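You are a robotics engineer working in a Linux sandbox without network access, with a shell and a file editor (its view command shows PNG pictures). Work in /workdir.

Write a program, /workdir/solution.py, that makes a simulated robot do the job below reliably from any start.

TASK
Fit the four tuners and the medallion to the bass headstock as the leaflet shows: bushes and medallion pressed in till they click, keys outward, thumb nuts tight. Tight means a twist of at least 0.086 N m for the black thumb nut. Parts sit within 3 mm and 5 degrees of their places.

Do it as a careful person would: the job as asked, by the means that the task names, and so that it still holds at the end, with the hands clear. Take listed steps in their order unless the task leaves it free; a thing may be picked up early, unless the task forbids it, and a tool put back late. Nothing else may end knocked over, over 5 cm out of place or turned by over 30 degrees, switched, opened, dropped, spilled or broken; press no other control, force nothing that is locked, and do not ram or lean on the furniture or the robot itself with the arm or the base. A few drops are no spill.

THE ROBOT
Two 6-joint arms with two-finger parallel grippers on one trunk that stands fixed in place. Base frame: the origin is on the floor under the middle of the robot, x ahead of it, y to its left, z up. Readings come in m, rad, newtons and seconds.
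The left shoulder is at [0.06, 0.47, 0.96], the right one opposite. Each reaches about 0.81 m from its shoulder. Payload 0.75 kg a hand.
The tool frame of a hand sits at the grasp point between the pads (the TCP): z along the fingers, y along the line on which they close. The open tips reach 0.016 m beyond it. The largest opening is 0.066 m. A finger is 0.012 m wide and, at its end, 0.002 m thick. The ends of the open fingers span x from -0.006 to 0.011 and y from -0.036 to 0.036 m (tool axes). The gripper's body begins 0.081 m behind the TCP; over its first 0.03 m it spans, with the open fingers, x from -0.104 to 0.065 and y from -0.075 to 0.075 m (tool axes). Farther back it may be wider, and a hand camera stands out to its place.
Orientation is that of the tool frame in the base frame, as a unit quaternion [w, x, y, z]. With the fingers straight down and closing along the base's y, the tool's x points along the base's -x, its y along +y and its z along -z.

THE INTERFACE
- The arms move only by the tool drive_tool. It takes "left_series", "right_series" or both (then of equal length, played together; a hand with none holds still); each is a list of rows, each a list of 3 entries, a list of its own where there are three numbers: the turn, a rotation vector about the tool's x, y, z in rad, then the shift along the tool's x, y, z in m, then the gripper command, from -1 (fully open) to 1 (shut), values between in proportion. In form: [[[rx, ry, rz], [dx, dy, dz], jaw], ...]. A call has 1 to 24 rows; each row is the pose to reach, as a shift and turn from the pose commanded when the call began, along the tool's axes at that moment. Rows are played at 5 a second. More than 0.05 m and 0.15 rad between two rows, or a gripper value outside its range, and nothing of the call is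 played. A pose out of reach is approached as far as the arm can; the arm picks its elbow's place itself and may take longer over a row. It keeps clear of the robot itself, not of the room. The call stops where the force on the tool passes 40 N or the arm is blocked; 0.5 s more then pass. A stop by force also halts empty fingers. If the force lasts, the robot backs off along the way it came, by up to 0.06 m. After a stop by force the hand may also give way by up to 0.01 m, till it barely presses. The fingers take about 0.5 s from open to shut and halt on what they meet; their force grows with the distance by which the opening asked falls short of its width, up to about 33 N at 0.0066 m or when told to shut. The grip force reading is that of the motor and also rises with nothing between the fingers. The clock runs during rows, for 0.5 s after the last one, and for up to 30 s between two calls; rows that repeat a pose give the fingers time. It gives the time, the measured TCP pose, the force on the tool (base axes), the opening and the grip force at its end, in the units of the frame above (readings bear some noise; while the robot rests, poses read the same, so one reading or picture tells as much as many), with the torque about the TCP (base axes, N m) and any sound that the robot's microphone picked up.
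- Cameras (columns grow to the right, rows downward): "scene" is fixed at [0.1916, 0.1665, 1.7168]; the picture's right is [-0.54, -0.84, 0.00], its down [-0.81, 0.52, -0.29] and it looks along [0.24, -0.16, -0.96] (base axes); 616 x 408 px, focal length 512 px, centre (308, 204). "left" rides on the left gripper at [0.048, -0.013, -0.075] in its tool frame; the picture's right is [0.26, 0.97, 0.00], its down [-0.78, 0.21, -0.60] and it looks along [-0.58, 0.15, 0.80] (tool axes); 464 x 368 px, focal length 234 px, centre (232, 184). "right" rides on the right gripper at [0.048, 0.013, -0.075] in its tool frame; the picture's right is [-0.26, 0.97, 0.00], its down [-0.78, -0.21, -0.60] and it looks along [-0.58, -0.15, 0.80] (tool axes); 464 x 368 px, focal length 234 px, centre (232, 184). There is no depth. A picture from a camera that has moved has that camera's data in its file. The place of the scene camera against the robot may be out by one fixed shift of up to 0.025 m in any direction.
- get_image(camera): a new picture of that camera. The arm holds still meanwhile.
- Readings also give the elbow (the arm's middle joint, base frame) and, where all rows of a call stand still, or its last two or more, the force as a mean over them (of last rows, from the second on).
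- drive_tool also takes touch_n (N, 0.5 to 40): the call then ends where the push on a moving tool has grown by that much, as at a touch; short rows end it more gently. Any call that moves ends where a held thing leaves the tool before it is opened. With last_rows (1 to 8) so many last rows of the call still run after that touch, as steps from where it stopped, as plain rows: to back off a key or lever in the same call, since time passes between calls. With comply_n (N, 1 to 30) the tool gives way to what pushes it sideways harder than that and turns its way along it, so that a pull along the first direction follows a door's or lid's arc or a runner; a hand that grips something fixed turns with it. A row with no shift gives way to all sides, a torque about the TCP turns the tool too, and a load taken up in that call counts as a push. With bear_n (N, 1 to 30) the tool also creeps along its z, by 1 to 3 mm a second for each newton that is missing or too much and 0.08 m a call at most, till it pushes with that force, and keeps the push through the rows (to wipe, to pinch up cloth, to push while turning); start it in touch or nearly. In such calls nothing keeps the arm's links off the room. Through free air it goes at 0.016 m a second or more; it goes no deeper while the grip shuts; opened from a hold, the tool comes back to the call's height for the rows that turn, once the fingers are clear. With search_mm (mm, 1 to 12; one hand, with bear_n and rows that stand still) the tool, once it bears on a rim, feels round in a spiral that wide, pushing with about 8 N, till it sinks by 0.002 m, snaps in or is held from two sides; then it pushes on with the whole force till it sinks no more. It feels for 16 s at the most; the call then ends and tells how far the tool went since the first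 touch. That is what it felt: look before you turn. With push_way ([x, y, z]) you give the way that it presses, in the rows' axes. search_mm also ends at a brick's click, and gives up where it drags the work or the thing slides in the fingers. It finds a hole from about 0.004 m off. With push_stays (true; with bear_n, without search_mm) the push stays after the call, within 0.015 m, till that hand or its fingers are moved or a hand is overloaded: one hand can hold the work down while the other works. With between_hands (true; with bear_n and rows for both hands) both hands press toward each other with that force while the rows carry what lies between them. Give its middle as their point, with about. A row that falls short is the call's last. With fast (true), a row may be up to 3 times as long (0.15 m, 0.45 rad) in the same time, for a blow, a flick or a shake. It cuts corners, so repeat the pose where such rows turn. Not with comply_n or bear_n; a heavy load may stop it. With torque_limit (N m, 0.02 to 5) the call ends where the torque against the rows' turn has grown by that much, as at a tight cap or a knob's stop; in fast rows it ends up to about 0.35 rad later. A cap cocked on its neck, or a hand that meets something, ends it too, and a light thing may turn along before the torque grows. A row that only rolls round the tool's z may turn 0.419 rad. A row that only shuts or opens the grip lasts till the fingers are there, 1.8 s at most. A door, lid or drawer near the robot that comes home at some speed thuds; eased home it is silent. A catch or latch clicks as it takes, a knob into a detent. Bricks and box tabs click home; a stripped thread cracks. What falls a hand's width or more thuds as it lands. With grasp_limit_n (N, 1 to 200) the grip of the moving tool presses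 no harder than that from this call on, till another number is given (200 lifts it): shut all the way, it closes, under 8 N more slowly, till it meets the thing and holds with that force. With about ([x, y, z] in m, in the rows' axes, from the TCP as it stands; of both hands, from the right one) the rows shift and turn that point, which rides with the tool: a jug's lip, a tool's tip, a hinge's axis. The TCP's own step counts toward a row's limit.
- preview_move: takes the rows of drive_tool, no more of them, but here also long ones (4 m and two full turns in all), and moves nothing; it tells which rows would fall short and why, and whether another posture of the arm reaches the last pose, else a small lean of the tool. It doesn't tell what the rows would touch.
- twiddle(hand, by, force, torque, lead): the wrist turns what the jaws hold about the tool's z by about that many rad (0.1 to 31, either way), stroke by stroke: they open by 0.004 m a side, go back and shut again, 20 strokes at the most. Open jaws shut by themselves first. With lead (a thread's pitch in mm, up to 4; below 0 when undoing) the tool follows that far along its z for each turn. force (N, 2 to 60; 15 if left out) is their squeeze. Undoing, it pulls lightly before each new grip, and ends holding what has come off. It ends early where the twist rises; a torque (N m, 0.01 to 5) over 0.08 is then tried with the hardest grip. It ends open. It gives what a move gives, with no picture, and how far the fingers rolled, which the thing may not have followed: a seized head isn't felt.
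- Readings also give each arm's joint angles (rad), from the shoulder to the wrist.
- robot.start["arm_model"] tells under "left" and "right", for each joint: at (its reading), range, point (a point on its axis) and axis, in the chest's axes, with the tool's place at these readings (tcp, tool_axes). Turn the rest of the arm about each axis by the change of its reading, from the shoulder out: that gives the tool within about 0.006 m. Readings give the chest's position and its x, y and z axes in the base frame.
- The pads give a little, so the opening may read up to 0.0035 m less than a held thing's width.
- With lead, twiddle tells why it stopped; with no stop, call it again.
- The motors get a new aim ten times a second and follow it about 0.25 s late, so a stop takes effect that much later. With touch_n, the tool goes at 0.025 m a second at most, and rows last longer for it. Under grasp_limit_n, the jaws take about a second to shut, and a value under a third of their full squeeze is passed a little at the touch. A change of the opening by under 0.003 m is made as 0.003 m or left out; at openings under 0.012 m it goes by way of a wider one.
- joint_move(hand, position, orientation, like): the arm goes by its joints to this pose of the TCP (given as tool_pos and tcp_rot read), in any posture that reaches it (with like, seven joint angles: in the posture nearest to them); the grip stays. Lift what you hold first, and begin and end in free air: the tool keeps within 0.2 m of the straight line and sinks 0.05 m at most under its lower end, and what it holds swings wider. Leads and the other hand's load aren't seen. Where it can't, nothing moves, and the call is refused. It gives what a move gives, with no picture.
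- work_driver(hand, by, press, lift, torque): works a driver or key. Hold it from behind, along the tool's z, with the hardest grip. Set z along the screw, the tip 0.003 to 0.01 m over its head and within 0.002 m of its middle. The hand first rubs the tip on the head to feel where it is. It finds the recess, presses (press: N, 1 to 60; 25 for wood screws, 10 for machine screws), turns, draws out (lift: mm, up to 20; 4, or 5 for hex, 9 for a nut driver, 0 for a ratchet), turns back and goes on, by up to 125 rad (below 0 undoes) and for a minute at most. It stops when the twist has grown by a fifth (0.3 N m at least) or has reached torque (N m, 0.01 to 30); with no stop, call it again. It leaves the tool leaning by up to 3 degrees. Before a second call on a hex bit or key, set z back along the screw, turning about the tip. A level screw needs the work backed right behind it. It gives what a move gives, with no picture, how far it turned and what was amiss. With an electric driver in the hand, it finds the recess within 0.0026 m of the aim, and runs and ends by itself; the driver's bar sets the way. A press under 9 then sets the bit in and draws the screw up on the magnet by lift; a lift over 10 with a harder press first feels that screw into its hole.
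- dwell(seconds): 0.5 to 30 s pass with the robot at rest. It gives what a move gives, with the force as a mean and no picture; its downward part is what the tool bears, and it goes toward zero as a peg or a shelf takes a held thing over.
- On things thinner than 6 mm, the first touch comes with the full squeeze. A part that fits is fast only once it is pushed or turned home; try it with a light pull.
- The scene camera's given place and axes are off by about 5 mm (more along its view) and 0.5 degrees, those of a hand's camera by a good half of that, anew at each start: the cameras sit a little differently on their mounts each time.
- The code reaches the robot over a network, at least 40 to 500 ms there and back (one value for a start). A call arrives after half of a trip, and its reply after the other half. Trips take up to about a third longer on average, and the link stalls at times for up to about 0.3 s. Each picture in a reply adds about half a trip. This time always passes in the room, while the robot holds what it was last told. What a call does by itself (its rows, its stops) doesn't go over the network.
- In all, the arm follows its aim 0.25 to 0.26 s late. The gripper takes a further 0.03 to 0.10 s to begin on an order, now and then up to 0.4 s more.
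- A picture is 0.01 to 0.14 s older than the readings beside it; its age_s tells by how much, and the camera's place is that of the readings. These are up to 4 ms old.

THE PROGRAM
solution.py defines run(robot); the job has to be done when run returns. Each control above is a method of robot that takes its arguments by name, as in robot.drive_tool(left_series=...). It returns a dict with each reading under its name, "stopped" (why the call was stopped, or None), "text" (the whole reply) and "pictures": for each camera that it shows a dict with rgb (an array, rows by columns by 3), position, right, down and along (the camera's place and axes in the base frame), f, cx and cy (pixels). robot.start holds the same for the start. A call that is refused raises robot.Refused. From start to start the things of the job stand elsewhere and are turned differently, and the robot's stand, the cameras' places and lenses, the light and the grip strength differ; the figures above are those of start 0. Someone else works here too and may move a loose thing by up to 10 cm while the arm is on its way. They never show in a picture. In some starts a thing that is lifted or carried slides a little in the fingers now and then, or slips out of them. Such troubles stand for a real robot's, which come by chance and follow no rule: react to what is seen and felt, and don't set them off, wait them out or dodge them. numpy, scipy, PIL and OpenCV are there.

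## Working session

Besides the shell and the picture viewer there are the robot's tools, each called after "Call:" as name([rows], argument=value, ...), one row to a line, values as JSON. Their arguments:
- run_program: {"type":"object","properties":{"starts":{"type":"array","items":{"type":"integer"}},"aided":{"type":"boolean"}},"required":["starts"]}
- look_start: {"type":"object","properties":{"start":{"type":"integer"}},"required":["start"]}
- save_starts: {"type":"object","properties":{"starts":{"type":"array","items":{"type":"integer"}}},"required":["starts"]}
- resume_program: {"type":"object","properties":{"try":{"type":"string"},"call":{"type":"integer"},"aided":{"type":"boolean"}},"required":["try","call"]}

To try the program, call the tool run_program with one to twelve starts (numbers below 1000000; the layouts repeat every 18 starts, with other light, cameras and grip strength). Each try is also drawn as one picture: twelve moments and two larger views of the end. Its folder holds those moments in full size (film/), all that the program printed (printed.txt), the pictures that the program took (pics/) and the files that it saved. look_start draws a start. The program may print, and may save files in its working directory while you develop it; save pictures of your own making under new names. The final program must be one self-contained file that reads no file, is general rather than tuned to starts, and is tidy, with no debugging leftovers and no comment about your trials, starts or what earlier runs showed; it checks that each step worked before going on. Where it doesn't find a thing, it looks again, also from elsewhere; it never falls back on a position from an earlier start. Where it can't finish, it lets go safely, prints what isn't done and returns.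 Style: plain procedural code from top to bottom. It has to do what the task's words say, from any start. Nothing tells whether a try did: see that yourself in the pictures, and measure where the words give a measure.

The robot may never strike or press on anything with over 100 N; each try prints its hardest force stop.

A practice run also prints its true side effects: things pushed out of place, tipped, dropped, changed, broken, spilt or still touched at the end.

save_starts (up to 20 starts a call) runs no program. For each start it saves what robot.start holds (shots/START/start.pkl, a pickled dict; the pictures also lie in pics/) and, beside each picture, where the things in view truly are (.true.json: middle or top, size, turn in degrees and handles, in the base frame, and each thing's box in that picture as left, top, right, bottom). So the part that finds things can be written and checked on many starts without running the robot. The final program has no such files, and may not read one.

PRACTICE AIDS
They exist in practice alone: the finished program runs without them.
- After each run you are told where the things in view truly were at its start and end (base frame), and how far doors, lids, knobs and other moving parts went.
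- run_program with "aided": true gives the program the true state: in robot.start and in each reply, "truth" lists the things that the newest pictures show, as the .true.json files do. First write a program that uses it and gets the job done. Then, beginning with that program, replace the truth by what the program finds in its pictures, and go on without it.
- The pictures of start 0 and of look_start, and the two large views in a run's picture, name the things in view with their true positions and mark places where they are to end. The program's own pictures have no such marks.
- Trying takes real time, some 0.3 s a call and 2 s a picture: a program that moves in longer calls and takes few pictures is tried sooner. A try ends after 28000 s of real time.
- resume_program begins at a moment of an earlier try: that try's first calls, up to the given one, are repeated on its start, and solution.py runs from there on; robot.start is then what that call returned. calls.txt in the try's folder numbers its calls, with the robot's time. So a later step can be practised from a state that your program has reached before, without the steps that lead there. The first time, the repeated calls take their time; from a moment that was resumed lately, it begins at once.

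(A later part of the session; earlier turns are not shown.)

```bash
cd /workdir && ls && wc -l src/* && cat build.sh && cat dev/final.py
```

```text
build.sh
dev
pics
runs
shots
solution.py
src
start0
v
  107 src/a_kin.py
  171 src/b_move.py
  197 src/c_see.py
  137 src/d_cal.py
  197 src/e_survey.py
  263 src/f_skill.py
   33 src/g_bush.py
  100 src/h_plate.py
   77 src/i_nut.py
   36 src/j_post.py
  140 src/m_job.py
   69 src/z_dev.py
 1527 total
#!/bin/bash
cd /workdir; cat src/[a-y]_*.py src/z_dev.py > dev/lib.py; cp dev/lib.py solution.py; cat >> solution.py
import glob,re
s=''.join(open(f).read().strip('\n')+'\n\n\n' for f in sorted(glob.glob('/workdir/src/[a-y]_*.py')))
s=re.sub(r'^ *(dbg|show|peek|checkpoint)\(.*\n|^ *(LOG|TAG)\[.*\n','',s,flags=re.M)
s=re.sub(r'\n{4,}','\n\n\n',s).rstrip('\n')+'\n'
open('/workdir/solution.py','w').write(s)
compile(s,'solution.py','exec')
import ast,builtins
t=ast.parse(s); defined=set(dir(builtins))
used={n.id for n in ast.walk(t) if isinstance(n,ast.Name) and isinstance(n.ctx,ast.Load)}
top=set()
for n in t.body:
    if isinstance(n,ast.FunctionDef): top.add(n.name)
    elif isinstance(n,(ast.Import,ast.ImportFrom)): top|={a.asname or a.name for a in n.names}
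    else: top|={m.id for m in ast.walk(n) if isinstance(m,ast.Name) and isinstance(m.ctx,ast.Store)}
for f in t.body:
    if isinstance(f,ast.FunctionDef):
        loc={m.id for m in ast.walk(f) if isinstance(m,ast.Name) and isinstance(m.ctx,ast.Store)}|{m.arg for m in ast.walk(f) if isinstance(m,ast.arg)}|{m.name for m in ast.walk(f) if isinstance(m,(ast.FunctionDef,ast.ExceptHandler))}
        u={m.id for m in ast.walk(f) if isinstance(m,ast.Name) and isinstance(m.ctx,ast.Load)}
        if u-loc-top-defined: print('undefined',f.name,u-loc-top-defined)
        if loc-u-{f.name,'_',None}: print('unused local',f.name,loc-u-{f.name,'_',None})
print('unused',top-used,'lines',s.count('\n'),'long',[i+1 for i,l in enumerate(s.split('\n')) if len(l)>125])
```

```bash
cd /workdir && cat src/a_kin.py src/b_move.py src/c_see.py
```

```text
"""Fits the bushes, tuner plates, thumb nuts, string posts and the medallion to the bass headstock."""
import cv2
import numpy as np
from scipy.interpolate import CubicSpline
from scipy.spatial.transform import Rotation

MM = 0.001
DEG = np.pi / 180
UP = np.array([0.0, 0.0, 1.0])
HANDS = ("left", "right")

# ---------------------------------------------------------------- the arms

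SHOULDER = {"left": np.array([0.06, 0.47, 0.96]), "right": np.array([0.06, -0.47, 0.96])}
SIDE = {"left": 1, "right": -1}
JOINT_SIGNS = {"left": np.array([-1, 1, 1, -1, 1, -1]), "right": np.ones(6)}
UPPER_ARM = np.array([0.0595, 0.0, 0.3])
FOREARM = 0.3
HAND_LENGTH = 0.1997
REACH = 0.592
EASY_REACH = 0.57
STIFFNESS = np.array([300, 230, 200, 60, 70, 20])
FULL_GAP = 0.066

# Points of the tool frame: between the middles of the fingertips, their rear corners and the pads' ends.
TIP = np.array([3.5, 0, 15.8]) * MM
HEEL = np.array([-0.5, 0, 15.8]) * MM
PAD = np.array([3.3, 0, 13]) * MM

state = {}


def rot_y(angle):
    c, s = np.cos(angle), np.sin(angle)
    return np.array([[c, 0, s], [0, 1, 0], [-s, 0, c]])


def rot_z(angle):
    c, s = np.cos(angle), np.sin(angle)
    return np.array([[c, -s, 0], [s, c, 0], [0, 0, 1]])


def rot(vector):
    return cv2.Rodrigues(np.array(vector, float))[0]


def rotvec(matrix):
    return Rotation.from_matrix(matrix).as_rotvec()


def norm(vector):
    return np.linalg.norm(vector, axis=-1)


def wrap(angle):
    return (angle + np.pi) % (2 * np.pi) - np.pi


def other_than(hand):
    return HANDS[hand == "left"]


def chain(hand, q):
    """The TCP's place and axes at the joint angles q, and its Jacobian."""
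    frames = [rot_z(q[0])]
    for turn, angle in zip((rot_y, rot_y, rot_z, rot_y, rot_z), q[1:]):
        frames.append(frames[-1] @ turn(angle))
    elbow = SHOULDER[hand] + frames[1] @ UPPER_ARM
    wrist = elbow + frames[2][:, 2] * FOREARM
    place = wrist + frames[5][:, 2] * HAND_LENGTH
    axes = np.array([frame[:, k] for frame, k in zip(frames, (2, 1, 1, 2, 1, 2))])
    pivots = np.array([SHOULDER[hand], SHOULDER[hand], elbow, wrist, wrist, wrist])
    return place, frames[5], np.vstack([np.cross(axes, place - pivots).T, axes.T])


def forward(hand, q):
    return chain(hand, q)[:2]


def wrist_of(hand, place, axes):
    return place - axes[:, 2] * HAND_LENGTH - SHOULDER[hand]


def inverse(hand, place, axes):
    wrist = wrist_of(hand, place, axes)
    upper, crank = norm(UPPER_ARM), np.arctan2(UPPER_ARM[0], UPPER_ARM[2])
    bend = np.arccos(np.clip((wrist @ wrist - upper**2 - FOREARM**2) / (2 * upper * FOREARM), -1, 1))
    waist = np.arctan2(wrist[1], wrist[0])
    lift = (np.arctan2(norm(wrist[:2]), wrist[2]) - crank
            - np.arctan2(FOREARM * np.sin(bend), upper + FOREARM * np.cos(bend)))
    m = (rot_z(waist) @ rot_y(lift + bend + crank)).T @ axes
    return np.array([waist, lift, bend + crank, np.arctan2(m[1, 2], m[0, 2]),
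                     np.arccos(np.clip(m[2, 2], -1, 1)), np.arctan2(m[2, 1], -m[2, 0])])


def bearing(hand, place):
    return np.arctan2(place[1] - SHOULDER[hand][1], place[0] - SHOULDER[hand][0])


def attitude(heading, lean, roll):
    """Tool axes: fingers down, leaning by lean toward heading, rolled about themselves."""
    return rot_z(heading) @ rot_y(np.pi - lean) @ rot_z(roll)


def flipped(hand, place, lean):
    """The working attitude: leaning outward with the camera outermost, where it looks straight down."""
    return attitude(bearing(hand, place) - SIDE[hand] * 16 * DEG, lean, np.pi)


# ---------------------------------------------------------------- moving

def note(reply):
    state["reading"], heard = reply, str(reply.get("heard"))
    state["clicks"] += ("snap" in heard or "click" in heard) - ("pop" in heard)


def reading(hand, name):
    return np.array(state["reading"][f"{hand}_{name}"])


def read_joints(hand):
    """The joint angles, refined by the finer reading of the TCP's pose."""
    q = np.delete(reading(hand, "joint angles"), 2) * JOINT_SIGNS[hand]
    place, axes, jacobian = chain(hand, q)
    read_axes = Rotation.from_quat(np.roll(reading(hand, "tcp_rot"), -1)).as_matrix()
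    miss = np.r_[reading(hand, "tool_pos") - place, rotvec(read_axes @ axes.T)]
    weighted = jacobian.T * np.repeat([100, 1], 3)
    return q + np.linalg.solve(weighted @ jacobian + np.eye(6), weighted @ miss)


def true_joints(hand):
    return read_joints(hand) + state["errors"][hand][:6]


def tool(hand):
    """Where the TCP truly is."""
    return forward(hand, true_joints(hand))


def aim(hand):
    """The true joint angles that the arm was last told to take."""
    return inverse(hand, *state["told"][hand]) + state["errors"][hand][:6]


def steer(hand, q, way=0.0, force=np.zeros(3)):
    """The aim that brings the soft joints to q, each coming the given way, while the TCP pushes with force."""
    load = 21.7 * (rot_y(q[1]) @ UPPER_ARM)[0] + 12.9 * FOREARM * np.sin(q[1] + q[2])
    sag = np.array([0, 2.43 * load, 10, 0, -1, 0]) * 1e-3 + state["drift"][hand]
    friction = np.array([2.2, 4.3 + 1.28 * abs(load), 6.5, 2, 2, 1]) * 1e-3
    return q - sag + friction * np.clip(way / 1e-3, -1, 1) + force @ chain(hand, q)[2][:3] / STIFFNESS


def jaw_for(hand):
    return float(np.clip(1 - 2 * state["gap"][hand] / FULL_GAP, -1, 1))


def reset_aim(hand):
    """Tells the arm to stay where it is, so that its aim is known again; where it may not, it backs off first."""
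    robot = state["robot"]
    for _ in range(6):
        place, axes = state["told"][hand] = forward(hand, steer(hand, read_joints(hand)))
        orientation = np.roll(Rotation.from_matrix(axes).as_quat(), 1)
        try:
            return note(robot.joint_move(hand=hand, position=place.tolist(), orientation=orientation.tolist()))
        except robot.Refused:
            shift = (0.01 * UP + 0.02 * (SHOULDER[hand] - place)) @ axes
            note(robot.drive_tool(**{f"{hand}_series": [[[0, 0, 0], shift.tolist(), jaw_for(hand)]]}))
    raise RuntimeError(f"the {hand} arm is stuck")


def stride(hand, a, b, pace):
    """How many rows it takes from one set of joint angles to another."""
    if np.allclose(a[:5], b[:5]):
        return abs(a[5] - b[5]) / 0.4
    (start, frame), (place, axes) = forward(hand, a), forward(hand, b)
    return max(norm(place - start) / pace, norm(rotvec(frame.T @ axes)) / 0.14)


def play(hand, aims, gap=None, **options):
    """Drives the arm through a list of aims; tells why it stopped, if it did."""
    if gap is not None:
        state["gap"][hand] = gap
    jaw, poses = jaw_for(hand), []
    for a, b in zip([aim(hand)] + aims, aims):
        count = int(stride(hand, a, b, 0.047)) + 1
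        poses += [forward(hand, q - state["errors"][hand][:6]) for q in np.linspace(a, b, count + 1)[1:]]
    for first in range(0, len(poses), 24):
        (start, frame), batch = state["told"][hand], poses[first:first + 24]
        rows = [[rotvec(frame.T @ axes).tolist(), (frame.T @ (place - start)).tolist(), jaw] for place, axes in batch]
        note(state["robot"].drive_tool(**{f"{hand}_series": rows}, **options))
        state["told"][hand] = batch[-1]
        stopped = state["reading"]["stopped"]
        if stopped:
            for either in sorted(HANDS, key=lambda either: either != hand):
                reset_aim(either)
            return stopped
    return None


def follow(hand, path, pace, learning=0.0, push=0.0, **options):
    """Follows path, which gives true joint angles for 0 to 1, in rows no longer than pace, and rests at its end.

    In free air, the share learning of what the joints miss goes into later aims. In touch, it bears down with push.
    """
    count = int(4.2 * max(stride(hand, path(s), path(s + 0.25), pace) for s in (0, 0.25, 0.5, 0.75))) + 1
    stations = [path(s) for s in np.linspace(0, 1, count + 1)]
    aims = [steer(hand, b, (b - a) * count, -UP * push) for a, b in zip(stations, stations[1:])]
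    stopped = play(hand, aims + [aims[-1], steer(hand, stations[-1], 0, -UP * push)], **options)
    if stopped:
        raise RuntimeError(stopped)
    if norm(tool(hand)[0] - forward(hand, stations[-1])[0]) > 0.02:
        reset_aim(hand)
        raise RuntimeError(f"the {hand} hand is not where it was sent")
    state["drift"][hand] += learning * np.clip(true_joints(hand) - stations[-1], -0.006, 0.006)


def lowest_tip(hand, q):
    """The height of the lower fingertip at the joint angles q, were the fingers wide open."""
    place, axes = forward(hand, q)
    return (place + axes @ TIP)[2] - abs(axes[2, 1]) * FULL_GAP / 2


def swing(hand, place, axes, **options):
    """Goes to a pose by the joints, in a slight arc, so that the fingers don't dip on the way."""
    start, goal = true_joints(hand), inverse(hand, place, axes)
    first, last = lowest_tip(hand, start), lowest_tip(hand, goal)
    arc = 0.012 * min(abs(goal - start).max(), 1)**2

    def path(s):
        q = start + (goal - start) * s
        dip = first + (last - first) * s + arc * np.sin(np.pi * s) - lowest_tip(hand, q)
        q[1] += max(dip, 0) / chain(hand, q)[2][2, 1]
        return q

    follow(hand, path, 0.044, 0.15, **options)


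def where(hand, point):
    """Where a point of the tool is."""
    place, axes = tool(hand)
    return place + axes @ point


def slide(hand, point, place, axes=None, pace=0.012, **options):
    """Takes a point of the tool to a place in a straight line, while the tool turns to axes."""
    here, now = where(hand, point), tool(hand)[1]
    turn = np.zeros(3) if axes is None else rotvec(axes @ now.T)

    def path(s):
        frame = rot(turn * s) @ now
        return inverse(hand, here + (place - here) * s - frame @ point, frame)

    follow(hand, path, pace, **options)


def nudge(hand, point, shift, turn=0.0, **options):
    """Shifts a point of the tool a little by the shoulder and the wrist alone, which step the finest."""
    q = true_joints(hand)
    _, axes, jacobian = chain(hand, q)
    moves = jacobian[:3] + np.cross(jacobian[3:].T, axes @ point).T
    change, used = np.zeros(6), [1, 3, 4, 5]
    change[used] = np.linalg.solve(np.vstack([moves, jacobian[5]])[:, used], np.r_[shift, turn])
    change /= max(abs(change).max() / 0.12, 1)
    follow(hand, lambda s: q + change * s, 0.004, **options)


def settle(hand, point, place, within, height, tries=8):
    """Nudges a point of the tool till it is about within a distance of a place and a height of its level."""
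    for leeway in np.linspace(1, 1.7, tries):
        miss = place - where(hand, point)
        if norm(miss[:2]) < within * leeway and abs(miss[2]) < height * leeway:
            break
        nudge(hand, point, miss, learning=0.25)


def set_gap(hand, gap, **options):
    play(hand, [aim(hand)], gap, **options)
    return float(reading(hand, "finger_gap"))


# ---------------------------------------------------------------- shapes
# A shape is a list of edge points, each with its outward normal, its tangent and the colour
# in which the inside exceeds the outside. A thing's pose is a 4 x 4 matrix.

BRIGHT = np.array([0.4, 0.5, 0.1])
DARK = -BRIGHT
ANY = np.zeros(3)


def curve(points, tangents, z, tint):
    """A level outline in mm, running anticlockwise round its inside."""
    tangents = np.c_[tangents / norm(tangents)[:, None], np.zeros(len(points))]
    points = np.c_[points, np.full(len(points), z)] * MM
    return np.stack([points, np.cross(tangents, UP), tangents, np.tile(tint, (len(points), 1))], 1)


def ring(radius, tint, centre=(0, 0), z=0, count=32):
    angles = np.arange(count) * 2 * np.pi / count
    spokes = np.c_[np.cos(angles), np.sin(angles)]
    return curve(centre + spokes * radius, spokes[:, ::-1] * [-1, 1] * radius, z, tint)


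def line(a, b, tint, z=0, count=12):
    return curve(np.linspace(a, b, count), np.tile(np.subtract(b, a), (count, 1)), z, tint)


def smooth_outline(points, tint, z=0):
    lengths = np.r_[0, np.cumsum(norm(np.diff(points, axis=0)))]
    spline, along = CubicSpline(lengths, points), np.arange(2, lengths[-1] - 2, 3)
    return curve(spline(along), spline(along, 1), z, tint)


def pose_at(place, axes=np.eye(3)):
    return np.block([[axes, np.reshape(place, (3, 1))], [np.zeros(3), 1]])


def posed(shape, pose):
    result = shape.copy()
    result[:, :3] = shape[:, :3] @ pose[:3, :3].T
    result[:, 0] += pose[:3, 3]
    return result


def spot_on(pose, x=0, y=0, z=0):
    """The place of a thing's point, given in mm along its own axes."""
    return pose[:3] @ [x * MM, y * MM, z * MM, 1]


def turn_of(pose):
    return np.arctan2(pose[1, 0], pose[0, 0])


def moved(pose, step):
    """A pose shifted by the first three numbers and turned about its origin by the last three."""
    return pose_at(spot_on(pose) + step[:3], rot(step[3:]) @ pose[:3, :3])


HOLES = np.array([[21, 25], [21, -45], [-21, 45], [-21, -25]])
HOLE_RADIUS = 8.85
MEDALLION_HOLE = np.array([0, -87])
HEAD_OUTLINE = smooth_outline([
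    (-21, -104.2), (-22.7, -93.9), (-26.5, -86.5), (-33.8, -80.1), (-38.7, -72.5), (-41.1, -62.5), (-41.9, -50),
    (-42.4, -25), (-42.6, 0), (-42.6, 30), (-42.9, 50), (-43, 60), (-42.3, 68.8), (-39.7, 76.2), (-34.5, 80.8),
    (-26.3, 82.5), (-15.1, 80.7), (-3.7, 80.2), (6.2, 81.8), (16.2, 83.6), (27.5, 82.4), (34.4, 79.8), (39.6, 74.9),
    (42.1, 68.7), (43.1, 60), (42.9, 50), (42.6, 30), (42.6, 0), (42.6, -25), (42.3, -50), (41.6, -62.5),
    (38.9, -72.8), (33.2, -81), (26.4, -87), (22.6, -94), (20.9, -104.2)], ANY)
HOLE_RINGS = {tuple(hole): ring(HOLE_RADIUS, DARK, hole) for hole in HOLES}
HOLE_RINGS[tuple(MEDALLION_HOLE)] = ring(2.8, DARK, MEDALLION_HOLE, count=12)
ALL_HOLES = np.concatenate(list(HOLE_RINGS.values()))
BARE_HEAD = np.r_[HEAD_OUTLINE, ALL_HOLES]

STUD_OFFSET = 23.05
STUD_HEIGHT = 14
WORM = (0, -16.5, 6.5)
KEY_EDGE = np.array([(35.0, 4), (38, 9.6), (42.5, 14.6), (49, 16.5), (56, 13.6), (60.8, 7.3)])
PLATE = np.concatenate([
    line((15, -10), (15, 28), ANY, count=16), line((11, 32), (-11, 32), ANY), line((-15, 28), (-15, -10), ANY, count=16),
    ring(9.2, ANY), ring(2.65, ANY, (0, STUD_OFFSET), count=12),
    smooth_outline(np.r_[KEY_EDGE * [1, -1], [(62.3, 0)], KEY_EDGE[::-1]] + WORM[:2], ANY, 7.5)])

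FINGER_EDGES = [((8.8, 3.38, 13.18), (14.98, 16.34, -16.9), 20),
                ((-2.61, 0.39, 11.63), (-24.25, 6.45, -46.97), 28),
                ((5.8, 0.04, 15.9), (1.26, 0.03, 15.7), 4)]
FINGER_BODIES = [[(8.2, 0, 16), (8.2, 2.2, 16), (-1.2, 0, 16), (-28, 7.5, -57), (20, 5.4, -38), (19.5, 25.8, -39),
                  (20, 34, -57), (20, 7, -57)],
                 [(x, y, z) for y in (6, 24.5) for x, z in ((20, -37), (26, -42), (29.6, -47.5), (29.5, -53), (15, -75))]]


def finger_shape(gap):
    rows = []
    for side in (1, -1):
        for a, b, count in FINGER_EDGES:
            for point in np.linspace(a, b, count):
                rows.append([(point + [0, gap / 2 / MM, 0]) * MM, point - [3, 4, -15], np.subtract(b, a), DARK]
                            * np.array([[1, side, 1]] * 3 + [[1, 1, 1]]))
    rows = np.array(rows)
    rows[:, 1:3] /= norm(rows[:, 1:3])[..., None]
    return rows


# ---------------------------------------------------------------- pictures

def mount(hand):
    """The place and axes of a hand's camera in the tool frame."""
    errors = state["errors"][hand]
    along = np.array([-0.5766, 0.1545 * SIDE[hand], 0.8023])
    right = np.cross(along, UP) / norm(along[:2])
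    return ([0.048, -0.0128 * SIDE[hand], -0.075] + errors[6:9],
            rot(errors[9:]) @ np.array([right, np.cross(along, right), along]).T)


def take(hand):
    picture = state["robot"].get_image(camera=hand)["pictures"][hand]
    return {"hand": hand, "q": read_joints(hand), "gap": float(reading(hand, "finger_gap")), "slack": np.zeros(6),
            "rgb": cv2.GaussianBlur(np.asarray(picture["rgb"], np.float32), (0, 0), 0.7),
            "f": picture["f"], "centre": np.array([picture["cx"], picture["cy"]]) - 0.5}


def shot_chain(shot):
    return chain(shot["hand"], shot["q"] + state["errors"][shot["hand"]][:6] + shot["slack"])


def camera(shot):
    place, axes, _ = shot_chain(shot)
    offset, turn = mount(shot["hand"])
    return place + axes @ offset, axes @ turn


def project(shot, eye, points):
    seen = (points - eye[0]) @ eye[1]
    return seen[..., :2] / np.maximum(seen[..., 2:], 0.004) * shot["f"] + shot["centre"]


def on_level(shot, pixels, z):
    """Where the rays through some pixels meet the height z."""
    origin, axes = camera(shot)
    rays = np.c_[(pixels - shot["centre"]) / shot["f"], np.ones(len(pixels))] @ axes.T
    return origin + rays * (z - origin[2]) / np.minimum(rays[:, 2:], -0.05)


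def sample(image, pixels, how=cv2.INTER_LINEAR):
    return cv2.remap(image, pixels.astype(np.float32), None, how)


def clear_view(shot):
    """A mask of the pixels that the fingers leave free."""
    free = np.ones(shot["rgb"].shape[:2], np.uint8)
    for side in (1, -1):
        for body in FINGER_BODIES:
            corners = (np.array(body) * MM + [0, shot["gap"] / 2, 0]) * [1, side, 1]
            pixels = project(shot, mount(shot["hand"]), corners)
            cv2.fillConvexPoly(free, cv2.convexHull(pixels.round().astype(np.int32)), 0)
    return cv2.erode(free, np.ones((5, 5), np.uint8), borderValue=0)


def outline_pixels(shot, eye, shape):
    """A shape's points in a picture, with their outward normals there."""
    pixels = project(shot, eye, shape[:, 0])
    across = (project(shot, eye, shape[:, 0] + shape[:, 2] * 1e-4) - pixels)[:, ::-1] * [1, -1]
    outward = project(shot, eye, shape[:, 0] + shape[:, 1] * 1e-4) - pixels
    return pixels, across * (np.sign(np.sum(across * outward, 1)) / (norm(across) + 1e-12))[:, None]


def trace(shot, eye, shape, reach, free):
    """Seeks each point's edge within reach pixels: gives the points found, their pixels and their normals."""
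    pixels, normals = outline_pixels(shot, eye, shape)
    steps = np.arange(-reach - 1, reach + 1.01, 0.25)
    grid = pixels[:, None] + normals[:, None] * steps[:, None]
    colours = sample(shot["rgb"], grid, cv2.INTER_CUBIC)
    drop = colours[:, :-6] - colours[:, 6:]
    tints = shape[:, 3]
    strength = np.where(tints.any(1)[:, None], np.einsum("nsc,nc->ns", drop, tints), norm(drop) * 0.6)
    peak = strength[:, 1:-1].argmax(1) + 1
    before, best, after = (strength[np.arange(len(peak)), peak + k] for k in (-1, 0, 1))
    shift = steps[peak + 3] + 0.125 * (before - after) / np.minimum(before - 2 * best + after, -1e-9)
    found = (best >= before) & (best >= after) & (best > 6) & sample(free, grid, cv2.INTER_NEAREST).all(1)
    return found, (pixels + normals * shift[:, None])[found], normals[found]


def misfit(shot, eye, points, pixels, normals):
    """How far points lie off their edges, in pixels, and how that grows as they shift."""
    seen = (points - eye[0]) @ eye[1]
    slope = np.c_[normals, -np.sum(normals * seen[:, :2], 1) / seen[:, 2]] * shot["f"] / seen[:, 2:]
    return np.sum((project(shot, eye, points) - pixels) * normals, 1), slope @ eye[1].T


def about(origin, points, slope):
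    """How the misfit grows as the points shift together and turn about origin."""
    return np.c_[slope, np.cross(points - origin, slope)]


def trust(miss):
    """Weights that leave stray edges out of a fit."""
    scale = max(0.3, 2 * np.median(abs(miss))) if len(miss) else 1
    return 4 / (1 + (miss / scale)**2)
```

```bash
cd /workdir && cat src/d_cal.py src/e_survey.py
```

```text
# ---------------------------------------------------------------- calibration

def calibrate_mount(hand, shots):
    """Finds how the camera sits on the hand from the outline of the fingers."""
    errors = state["errors"][hand]
    errors[6:] = 0
    first = shots[0]
    shape, eye = finger_shape(first["gap"]), mount(hand)
    normals = outline_pixels(first, eye, shape)[1] * 3
    shifts = np.mgrid[-11:12, -10:11, -14:15].reshape(3, -1).T * MM
    pixels = project(first, eye, shape[:, 0] - shifts[:, None])
    light = np.log(first["rgb"] @ BRIGHT + 10)
    contrast = sample(light, pixels + normals) - sample(light, pixels - normals)
    errors[6:9] = shifts[np.clip(contrast, 0, 0.9).sum(1).argmax()]
    doubt = np.repeat([0.005, 0.005], 3)**-2.0
    inside = cv2.erode(np.ones(light.shape, np.uint8), np.ones((5, 5)), borderValue=0)
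    for reach in (7, 5, 3, 2, 2):
        matrix, pull, eye = np.diag(doubt), doubt * errors[6:], mount(hand)
        for shot in shots:
            shape = finger_shape(shot["gap"])
            found, pixels, normals = trace(shot, eye, shape, reach, inside)
            miss, slope = misfit(shot, eye, shape[found, 0], pixels, normals)
            rows = -about(eye[0], shape[found, 0], slope)
            matrix += rows.T * trust(miss) @ rows
            pull += rows.T * trust(miss) @ miss
        errors[6:] -= np.linalg.solve(matrix, pull)


def dark_spots(shot):
    """The centres and radii, in pixels, of round dark spots on a light ground."""
    grey = shot["rgb"][..., :2].mean(2)
    ground = cv2.morphologyEx(grey, cv2.MORPH_CLOSE, np.ones((41, 41), np.uint8))
    spots = []
    for level in (0.62, 0.72, 0.52, 0.8):
        for contour in cv2.findContours((grey < level * ground).astype(np.uint8), cv2.RETR_LIST, cv2.CHAIN_APPROX_NONE)[0]:
            if 18 <= len(contour) <= 160 and cv2.contourArea(contour, True) < 0:
                (x, y), (narrow, wide), _ = cv2.fitEllipse(contour)
                is_round = narrow > 0.5 * wide and abs(cv2.contourArea(contour) / (np.pi * narrow * wide / 4) - 1) < 0.04
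                if is_round and all(np.hypot(x - a, y - b) > r for a, b, r in spots):
                    spots.append((x, y, wide / 2))
    return np.array(spots).reshape(-1, 3)


def spot_head(shot):
    """Finds the headstock by the pattern of its four holes: gives its pose and the holes' pixels, or None."""
    spots, eye = dark_spots(shot), camera(shot)
    flat = (on_level(shot, spots[:, :2], eye[0][2] - 1) - eye[0])[:, :2] @ [1, 1j]
    pattern = HOLES @ [1, 1j] * MM
    best, best_cost = None, np.inf
    for i, j in np.argwhere(~np.eye(len(spots), dtype=bool)):
        factor, middle = (flat[i] - flat[j]) / (pattern[1] - pattern[2]), (flat[i] + flat[j]) / 2
        drop = 1 / abs(factor)
        gaps = abs((middle + factor * pattern)[:, None] - flat) * drop
        if gaps.min(1).max() > 7 * MM:
            continue
        pose = pose_at(eye[0] + drop * np.array([middle.real, middle.imag, -1]), rot_z(np.angle(factor)))
        holes = spots[gaps.argmin(1)]
        depths = (np.array([spot_on(pose, *hole) for hole in HOLES]) - eye[0]) @ eye[1][:, 2]
        if abs(holes[:, 2] * depths / shot["f"] / MM / HOLE_RADIUS - 1.03).max() > 0.3:
            continue
        probes = np.array([[spot_on(pose, x, y) for x in range(-12, 13, 4)] for y in (0, -100, 100)])
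        face, neck, beyond = np.median(sample(shot["rgb"], project(shot, eye, probes)), 1)
        cost = gaps.min(1).max() / MM + (norm(neck - face) - norm(beyond - face)) / 10
        if cost < best_cost:
            best, best_cost = (pose, holes[:, :2]), cost
    return best


def adjust(shots):
    """Fits the joints' errors and the headstock's pose to all that the shots show of the headstock."""
    doubt = np.r_[np.tile([1, 1, 1, 3, 3, 3], 2) * DEG, 1, 1, 1, 1]**-2.0
    slack_doubt = (np.repeat([0.05, 0.15], 3) * DEG)**-2.0
    for _ in range(4):
        matrix = np.diag(doubt)
        pull = doubt * np.r_[state["errors"]["left"][:6], state["errors"]["right"][:6], np.zeros(4)]
        own_fits = []
        for shot in shots:
            marks, pixels, normals = shot["marks"]
            points = spot_on(state["head"]) + marks @ state["head"][:3, :3].T
            place, _, jacobian = shot_chain(shot)
            miss, slope = misfit(shot, camera(shot), points, pixels, normals)
            weights = trust(miss)
            own = -about(place, points, slope) @ jacobian
            rows = np.c_[own * (shot["hand"] == "left"), own * (shot["hand"] == "right"),
                         about(spot_on(state["head"]), points, slope)[:, [0, 1, 2, 5]]]
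            own_matrix = own.T * weights @ own + np.diag(slack_doubt)
            link = own.T * weights @ rows
            own_step = np.linalg.solve(own_matrix, own.T * weights @ miss + slack_doubt * shot["slack"])
            own_link = np.linalg.solve(own_matrix, link)
            matrix += rows.T * weights @ rows - link.T @ own_link
            pull += rows.T * weights @ miss - link.T @ own_step
            own_fits.append((own_step, own_link))
            shot["miss"] = miss
        step = -np.linalg.solve(matrix, pull)
        state["errors"]["left"][:6] += step[:6]
        state["errors"]["right"][:6] += step[6:12]
        state["head"] = moved(state["head"], np.r_[step[12:15], 0, 0, step[15]])
        for shot, (own_step, own_link) in zip(shots, own_fits):
            shot["slack"] -= own_step + own_link @ step


def match_holes(shot):
    """Pairs the holes, where they are expected but for a common shift, with dark spots."""
    spots, eye = dark_spots(shot), camera(shot)
    places = np.array([spot_on(state["head"], *hole) for hole in HOLES])
    expected = project(shot, eye, places)
    radii = HOLE_RADIUS * MM * shot["f"] / ((places - eye[0]) @ eye[1][:, 2])
    shifts = spots[:, :2] - expected[:, None]
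    alike = (abs(spots[:, 2] / radii[:, None] - 1.03) < 0.3) & (norm(shifts) < 50)
    pairings = [np.argwhere(alike & (norm(shifts - shift) < 0.8 * radii[:, None])) for shift in shifts[alike]]
    pairs = max(pairings, key=len, default=np.zeros((0, 2), int))
    return pairs[:, 0], spots[pairs[:, 1], :2]


def mark_holes(shot):
    """Notes where a shot shows the headstock's holes; tells whether it does."""
    sighting = spot_head(shot)
    if sighting and norm(spot_on(sighting[0]) - spot_on(state.setdefault("head", sighting[0]))) < 0.08:
        pose, pixels = sighting
        holes = np.arange(4)[::1 if abs(wrap(turn_of(pose) - turn_of(state["head"]))) < np.pi / 2 else -1]
    elif "head" in state:
        holes, pixels = match_holes(shot)
    else:
        return False
    marks = np.c_[HOLES * MM, np.zeros(4)][holes]
    shot["marks"] = (np.repeat(marks, 2, 0), np.repeat(pixels, 2, 0), np.tile(np.eye(2), (len(holes), 1)))
    return len(holes) >= 3


def calibrate_arms(shots):
    for reach in (8, 4, 2, 2):
        for shot in shots:
            found, pixels, normals = trace(shot, camera(shot), posed(ALL_HOLES, state["head"]), reach, clear_view(shot))
            shot["marks"] = (ALL_HOLES[found, 0], pixels, normals)
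        adjust(shots)


# ---------------------------------------------------------------- looking round

def reaching(hand, place, least=0.0, point=np.zeros(3), reach=EASY_REACH):
    """The working attitude with the least lean that brings a point of the tool to a place."""
    for lean in np.arange(least, 50 * DEG, DEG):
        axes = flipped(hand, place, lean)
        if norm(wrist_of(hand, place - axes @ point, axes)) <= reach:
            break
    return axes


def in_view(hand, distance, column=0.0):
    """The point of the tool frame that the camera shows just beyond the fingertips, at a distance."""
    offset, view = mount(hand)
    return offset + view @ [column, -0.37, 0.93] * distance


def viewpoint(hand, target, distance, lean=25 * DEG, turn=0.0, column=0.0):
    """The joint angles at which the camera shows target just beyond the fingertips."""
    point = in_view(hand, distance, column)
    for extra in np.arange(0, 40 * DEG, DEG):
        axes = flipped(hand, target, lean + extra) @ rot_z(SIDE[hand] * turn)
        place = target - axes @ point
        axes = flipped(hand, place, lean + extra) @ rot_z(SIDE[hand] * turn)
        if norm(wrist_of(hand, target - axes @ point, axes)) <= REACH:
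            break
    return inverse(hand, target - axes @ point, axes)


def look_at(hand, *view):
    call_in(hand)
    swing(hand, *forward(hand, viewpoint(hand, *view)), gap=FULL_GAP)
    return take(hand)


def look_across(hand, target, distance):
    """Takes three shots of a target between which only the first joint turns, so that they show heights truly."""
    call_in(hand)
    middle, shots = viewpoint(hand, target, distance), []
    step = np.eye(6)[0] * 0.2 * distance / norm((target - SHOULDER[hand])[:2])
    for count in (-1.3, -1, 0, 1):
        swing(hand, *forward(hand, middle + count * step), gap=FULL_GAP)
        if count >= -1:
            shots.append(take(hand))
    return shots


def look_from_side(hand, target):
    """Brings a hand's camera to where it sees the other hand's fingers from the side when they are at target."""
    lean = flipped(other_than(hand), target, np.pi / 2)[:, 2]
    axes = attitude(np.arctan2(lean[1], lean[0]) - SIDE[hand] * np.pi / 2, 62 * DEG, np.pi)
    swing(hand, target - axes @ in_view(hand, 0.19), axes, gap=FULL_GAP)


def park(hand):
    """Moves a hand up and aside, out of the other's way."""
    place = SHOULDER[hand] + [0.34, -0.14 * SIDE[hand], 0.02]
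    swing(hand, place, flipped(hand, place, 10 * DEG))


def call_in(hand):
    """Makes room for a hand."""
    if state["at work"] != hand:
        park(state["at work"])
    state["at work"] = hand


SEARCH_PLACES = np.array([(x, y, 0.99) for x in (0.48, 0.43, 0.52, 0.35) for y in (0.12, 0.17, 0.07, 0.24, 0.0, -0.08)])
HEAD_VIEWS = [(0.23, 22, 0, 0), (0.2, 40, 0, 0), (0.19, 25, 0, 0.4), (0.19, 25, 0, -0.4), (0.19, 10, 60, 0),
              (0.17, 0, 0, 0), (0.15, 28, 0, 0), (0.15, 12, 0, 0)]


def first_view(hand):
    """A shot that shows the headstock's holes, or None."""
    call_in(hand)
    for attempt, place in enumerate(SEARCH_PLACES):
        if "head" in state:
            shot = look_at(hand, spot_on(state["head"]), 0.24 - 0.02 * (attempt % 4), 27 * DEG, 0, 0.2 * np.sin(attempt))
        else:
            swing(hand, place, reaching(hand, place, 28 * DEG, reach=REACH))
            shot = take(hand)
        calibrate_mount(hand, [shot])
        if mark_holes(shot):
            return shot
    return None


def slack_in(shot):
    """How far the joints have given way in the posture of a shot of the bare headstock."""
    rough = sweep([shot], BARE_HEAD, spot_on(state["head"]), 0.02, [turn_of(state["head"])])[0]
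    seen = refine([shot], ALL_HOLES, rough, np.repeat([5 * MM, 1.5 * DEG], 3), (5, 3, 2, 2))
    pose = state["head"] @ np.linalg.inv(seen) @ pose_at(*shot_chain(shot)[:2])
    dbg('SIDE', P6(seen, state["head"]), match([shot], posed(BARE_HEAD, seen)))
    return wrap(inverse(shot["hand"], spot_on(pose), pose[:3, :3]) - shot["q"] - state["errors"][shot["hand"]][:6])


def find_headstock():
    """Finds the headstock and calibrates both arms on it."""
    shots, side_shots = [], []
    for hand in HANDS:
        own = [first_view(hand)]
        if own[0] is None:
            raise RuntimeError("the headstock is not to be seen")
        shots += own
        for distance, lean, turn, column in HEAD_VIEWS:
            adjust(shots)
            own.append(look_at(hand, spot_on(state["head"]), distance, lean * DEG, turn * DEG, column))
            if mark_holes(own[-1]):
                shots.append(own[-1])
        set_gap(hand, 22 * MM)
        calibrate_mount(hand, own[::-1] + [take(hand)])
        adjust(shots)
        look_from_side(hand, spot_on(state["head"], z=45))
        side_shots.append(take(hand))
    state["head"] = max(state["head"], state["head"] @ pose_at(np.zeros(3), rot_z(np.pi)),
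                        key=lambda pose: match(shots, posed(BARE_HEAD, pose)))
    calibrate_arms(shots)
    for shot in side_shots:
        state["side slack"][shot["hand"]] = slack_in(shot)
    dbg('CAL', P6(state["head"], pose_at([0.533, 0.063, 0.784])), np.array([np.median(abs(s['miss'])) for s in shots]), state['errors']['left'][:6] / DEG, state['errors']['right'][:6] / DEG)


def edge_directions(image):
    """How clearly each pixel lies on an edge, as a complex number at twice the angle of the edge's normal."""
    slope = (cv2.Sobel(image, -1, 1, 0) + 1j * cv2.Sobel(image, -1, 0, 1)) / 8
    return np.sum(slope**2, 2) / (np.sum(abs(slope)**2, 2) + 60)


def edges_at(shot, pixels):
    if "edges" not in shot:
        edges = edge_directions(shot["rgb"])
        shot["edges"] = np.dstack([edges.real, edges.imag])
    return sample(shot["edges"], pixels) @ [1, 1j]


def match(shots, shape):
    """How well the edges in some shots run along a placed shape, where it is in view: 1 at the best."""
    total, count = 0, 0
    for shot in shots:
        pixels, normals = outline_pixels(shot, camera(shot), shape)
        free = sample(clear_view(shot), pixels[None], cv2.INTER_NEAREST)
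        total += np.sum(free * edges_at(shot, pixels[None]) * (normals @ [1, -1j])**2).real
        count += max(free.sum(), 0.4 * len(shape))
    return total / count


def sweep(shots, shape, centre, radius, turns=(0.0,), count=1):
    """The poses near centre, and at its height, at which a shape best matches the edges in some shots."""
    pitch = max(0.5 * MM, 0.8 * norm(centre - camera(shots[0])[0]) / shots[0]["f"])
    size = norm(shape[:, 0, :2]).max()
    half = int((radius + size) / pitch) + 6
    grid = centre + np.dstack([*np.meshgrid(*[np.arange(-half, half + 1)] * 2), np.zeros((2 * half + 1,) * 2)]) * pitch
    views = []
    for shot in shots:
        pixels = project(shot, camera(shot), grid)
        free = cv2.erode(sample(clear_view(shot), pixels, cv2.INTER_NEAREST), np.ones((3, 3)))
        views.append((shot, camera(shot), edge_directions(sample(shot["rgb"], pixels, cv2.INTER_CUBIC)) * free))
    best, best_turn = np.full(grid.shape[:2], -np.inf), np.zeros(grid.shape[:2])
    for turn in turns:
        model, score = posed(shape, pose_at(centre, rot_z(turn))), 0
        for shot, eye, edges in views:
            flat = on_level(shot, project(shot, eye, model[:, 0]), centre[2]) - centre
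            cells = (flat[:, :2] / pitch).round().astype(int)
            span = abs(cells).max()
            stencil = np.zeros((2 * span + 1,) * 2, np.complex64)
            np.add.at(stencil, (cells[:, 1] + span, cells[:, 0] + span), (model[:, 1, :2] @ [1, 1j])**2)
            score += cv2.filter2D(edges.real, -1, stencil.real) + cv2.filter2D(edges.imag, -1, stencil.imag)
        best_turn[score > best] = turn
        best = np.maximum(best, score)
    best[norm(grid - centre) > radius] = -np.inf
    found = []
    while len(found) < count and best.max() > -np.inf:
        cell = np.unravel_index(best.argmax(), best.shape)
        found.append(pose_at(grid[cell], rot_z(best_turn[cell])))
        best[norm(grid - grid[cell]) < min(size, 0.02)] = -np.inf
    return found


RESTING = np.r_[3 * MM, 3 * MM, 0.03 * MM, 0.05 * DEG, 0.05 * DEG, 5 * DEG]


def refine(shots, shape, pose, doubt=RESTING, reaches=(3, 2, 1.5)):
    """Fits a thing's pose to its edges in some shots, starting from a pose that is about right."""
    change, doubt = np.zeros(6), np.array(doubt)**-2.0
    views = [(shot, camera(shot), clear_view(shot)) for shot in shots]
    for reach in reaches:
        matrix, pull, model = np.diag(doubt), doubt * change, posed(shape, moved(pose, change))
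        for shot, eye, free in views:
            found, pixels, normals = trace(shot, eye, model, reach, free)
            miss, slope = misfit(shot, eye, model[found, 0], pixels, normals)
            rows = about(spot_on(pose) + change[:3], model[found, 0], slope)
            matrix += rows.T * trust(miss) @ rows
            pull += rows.T * trust(miss) @ miss
        change -= np.linalg.solve(matrix, pull)
    return moved(pose, change)
```

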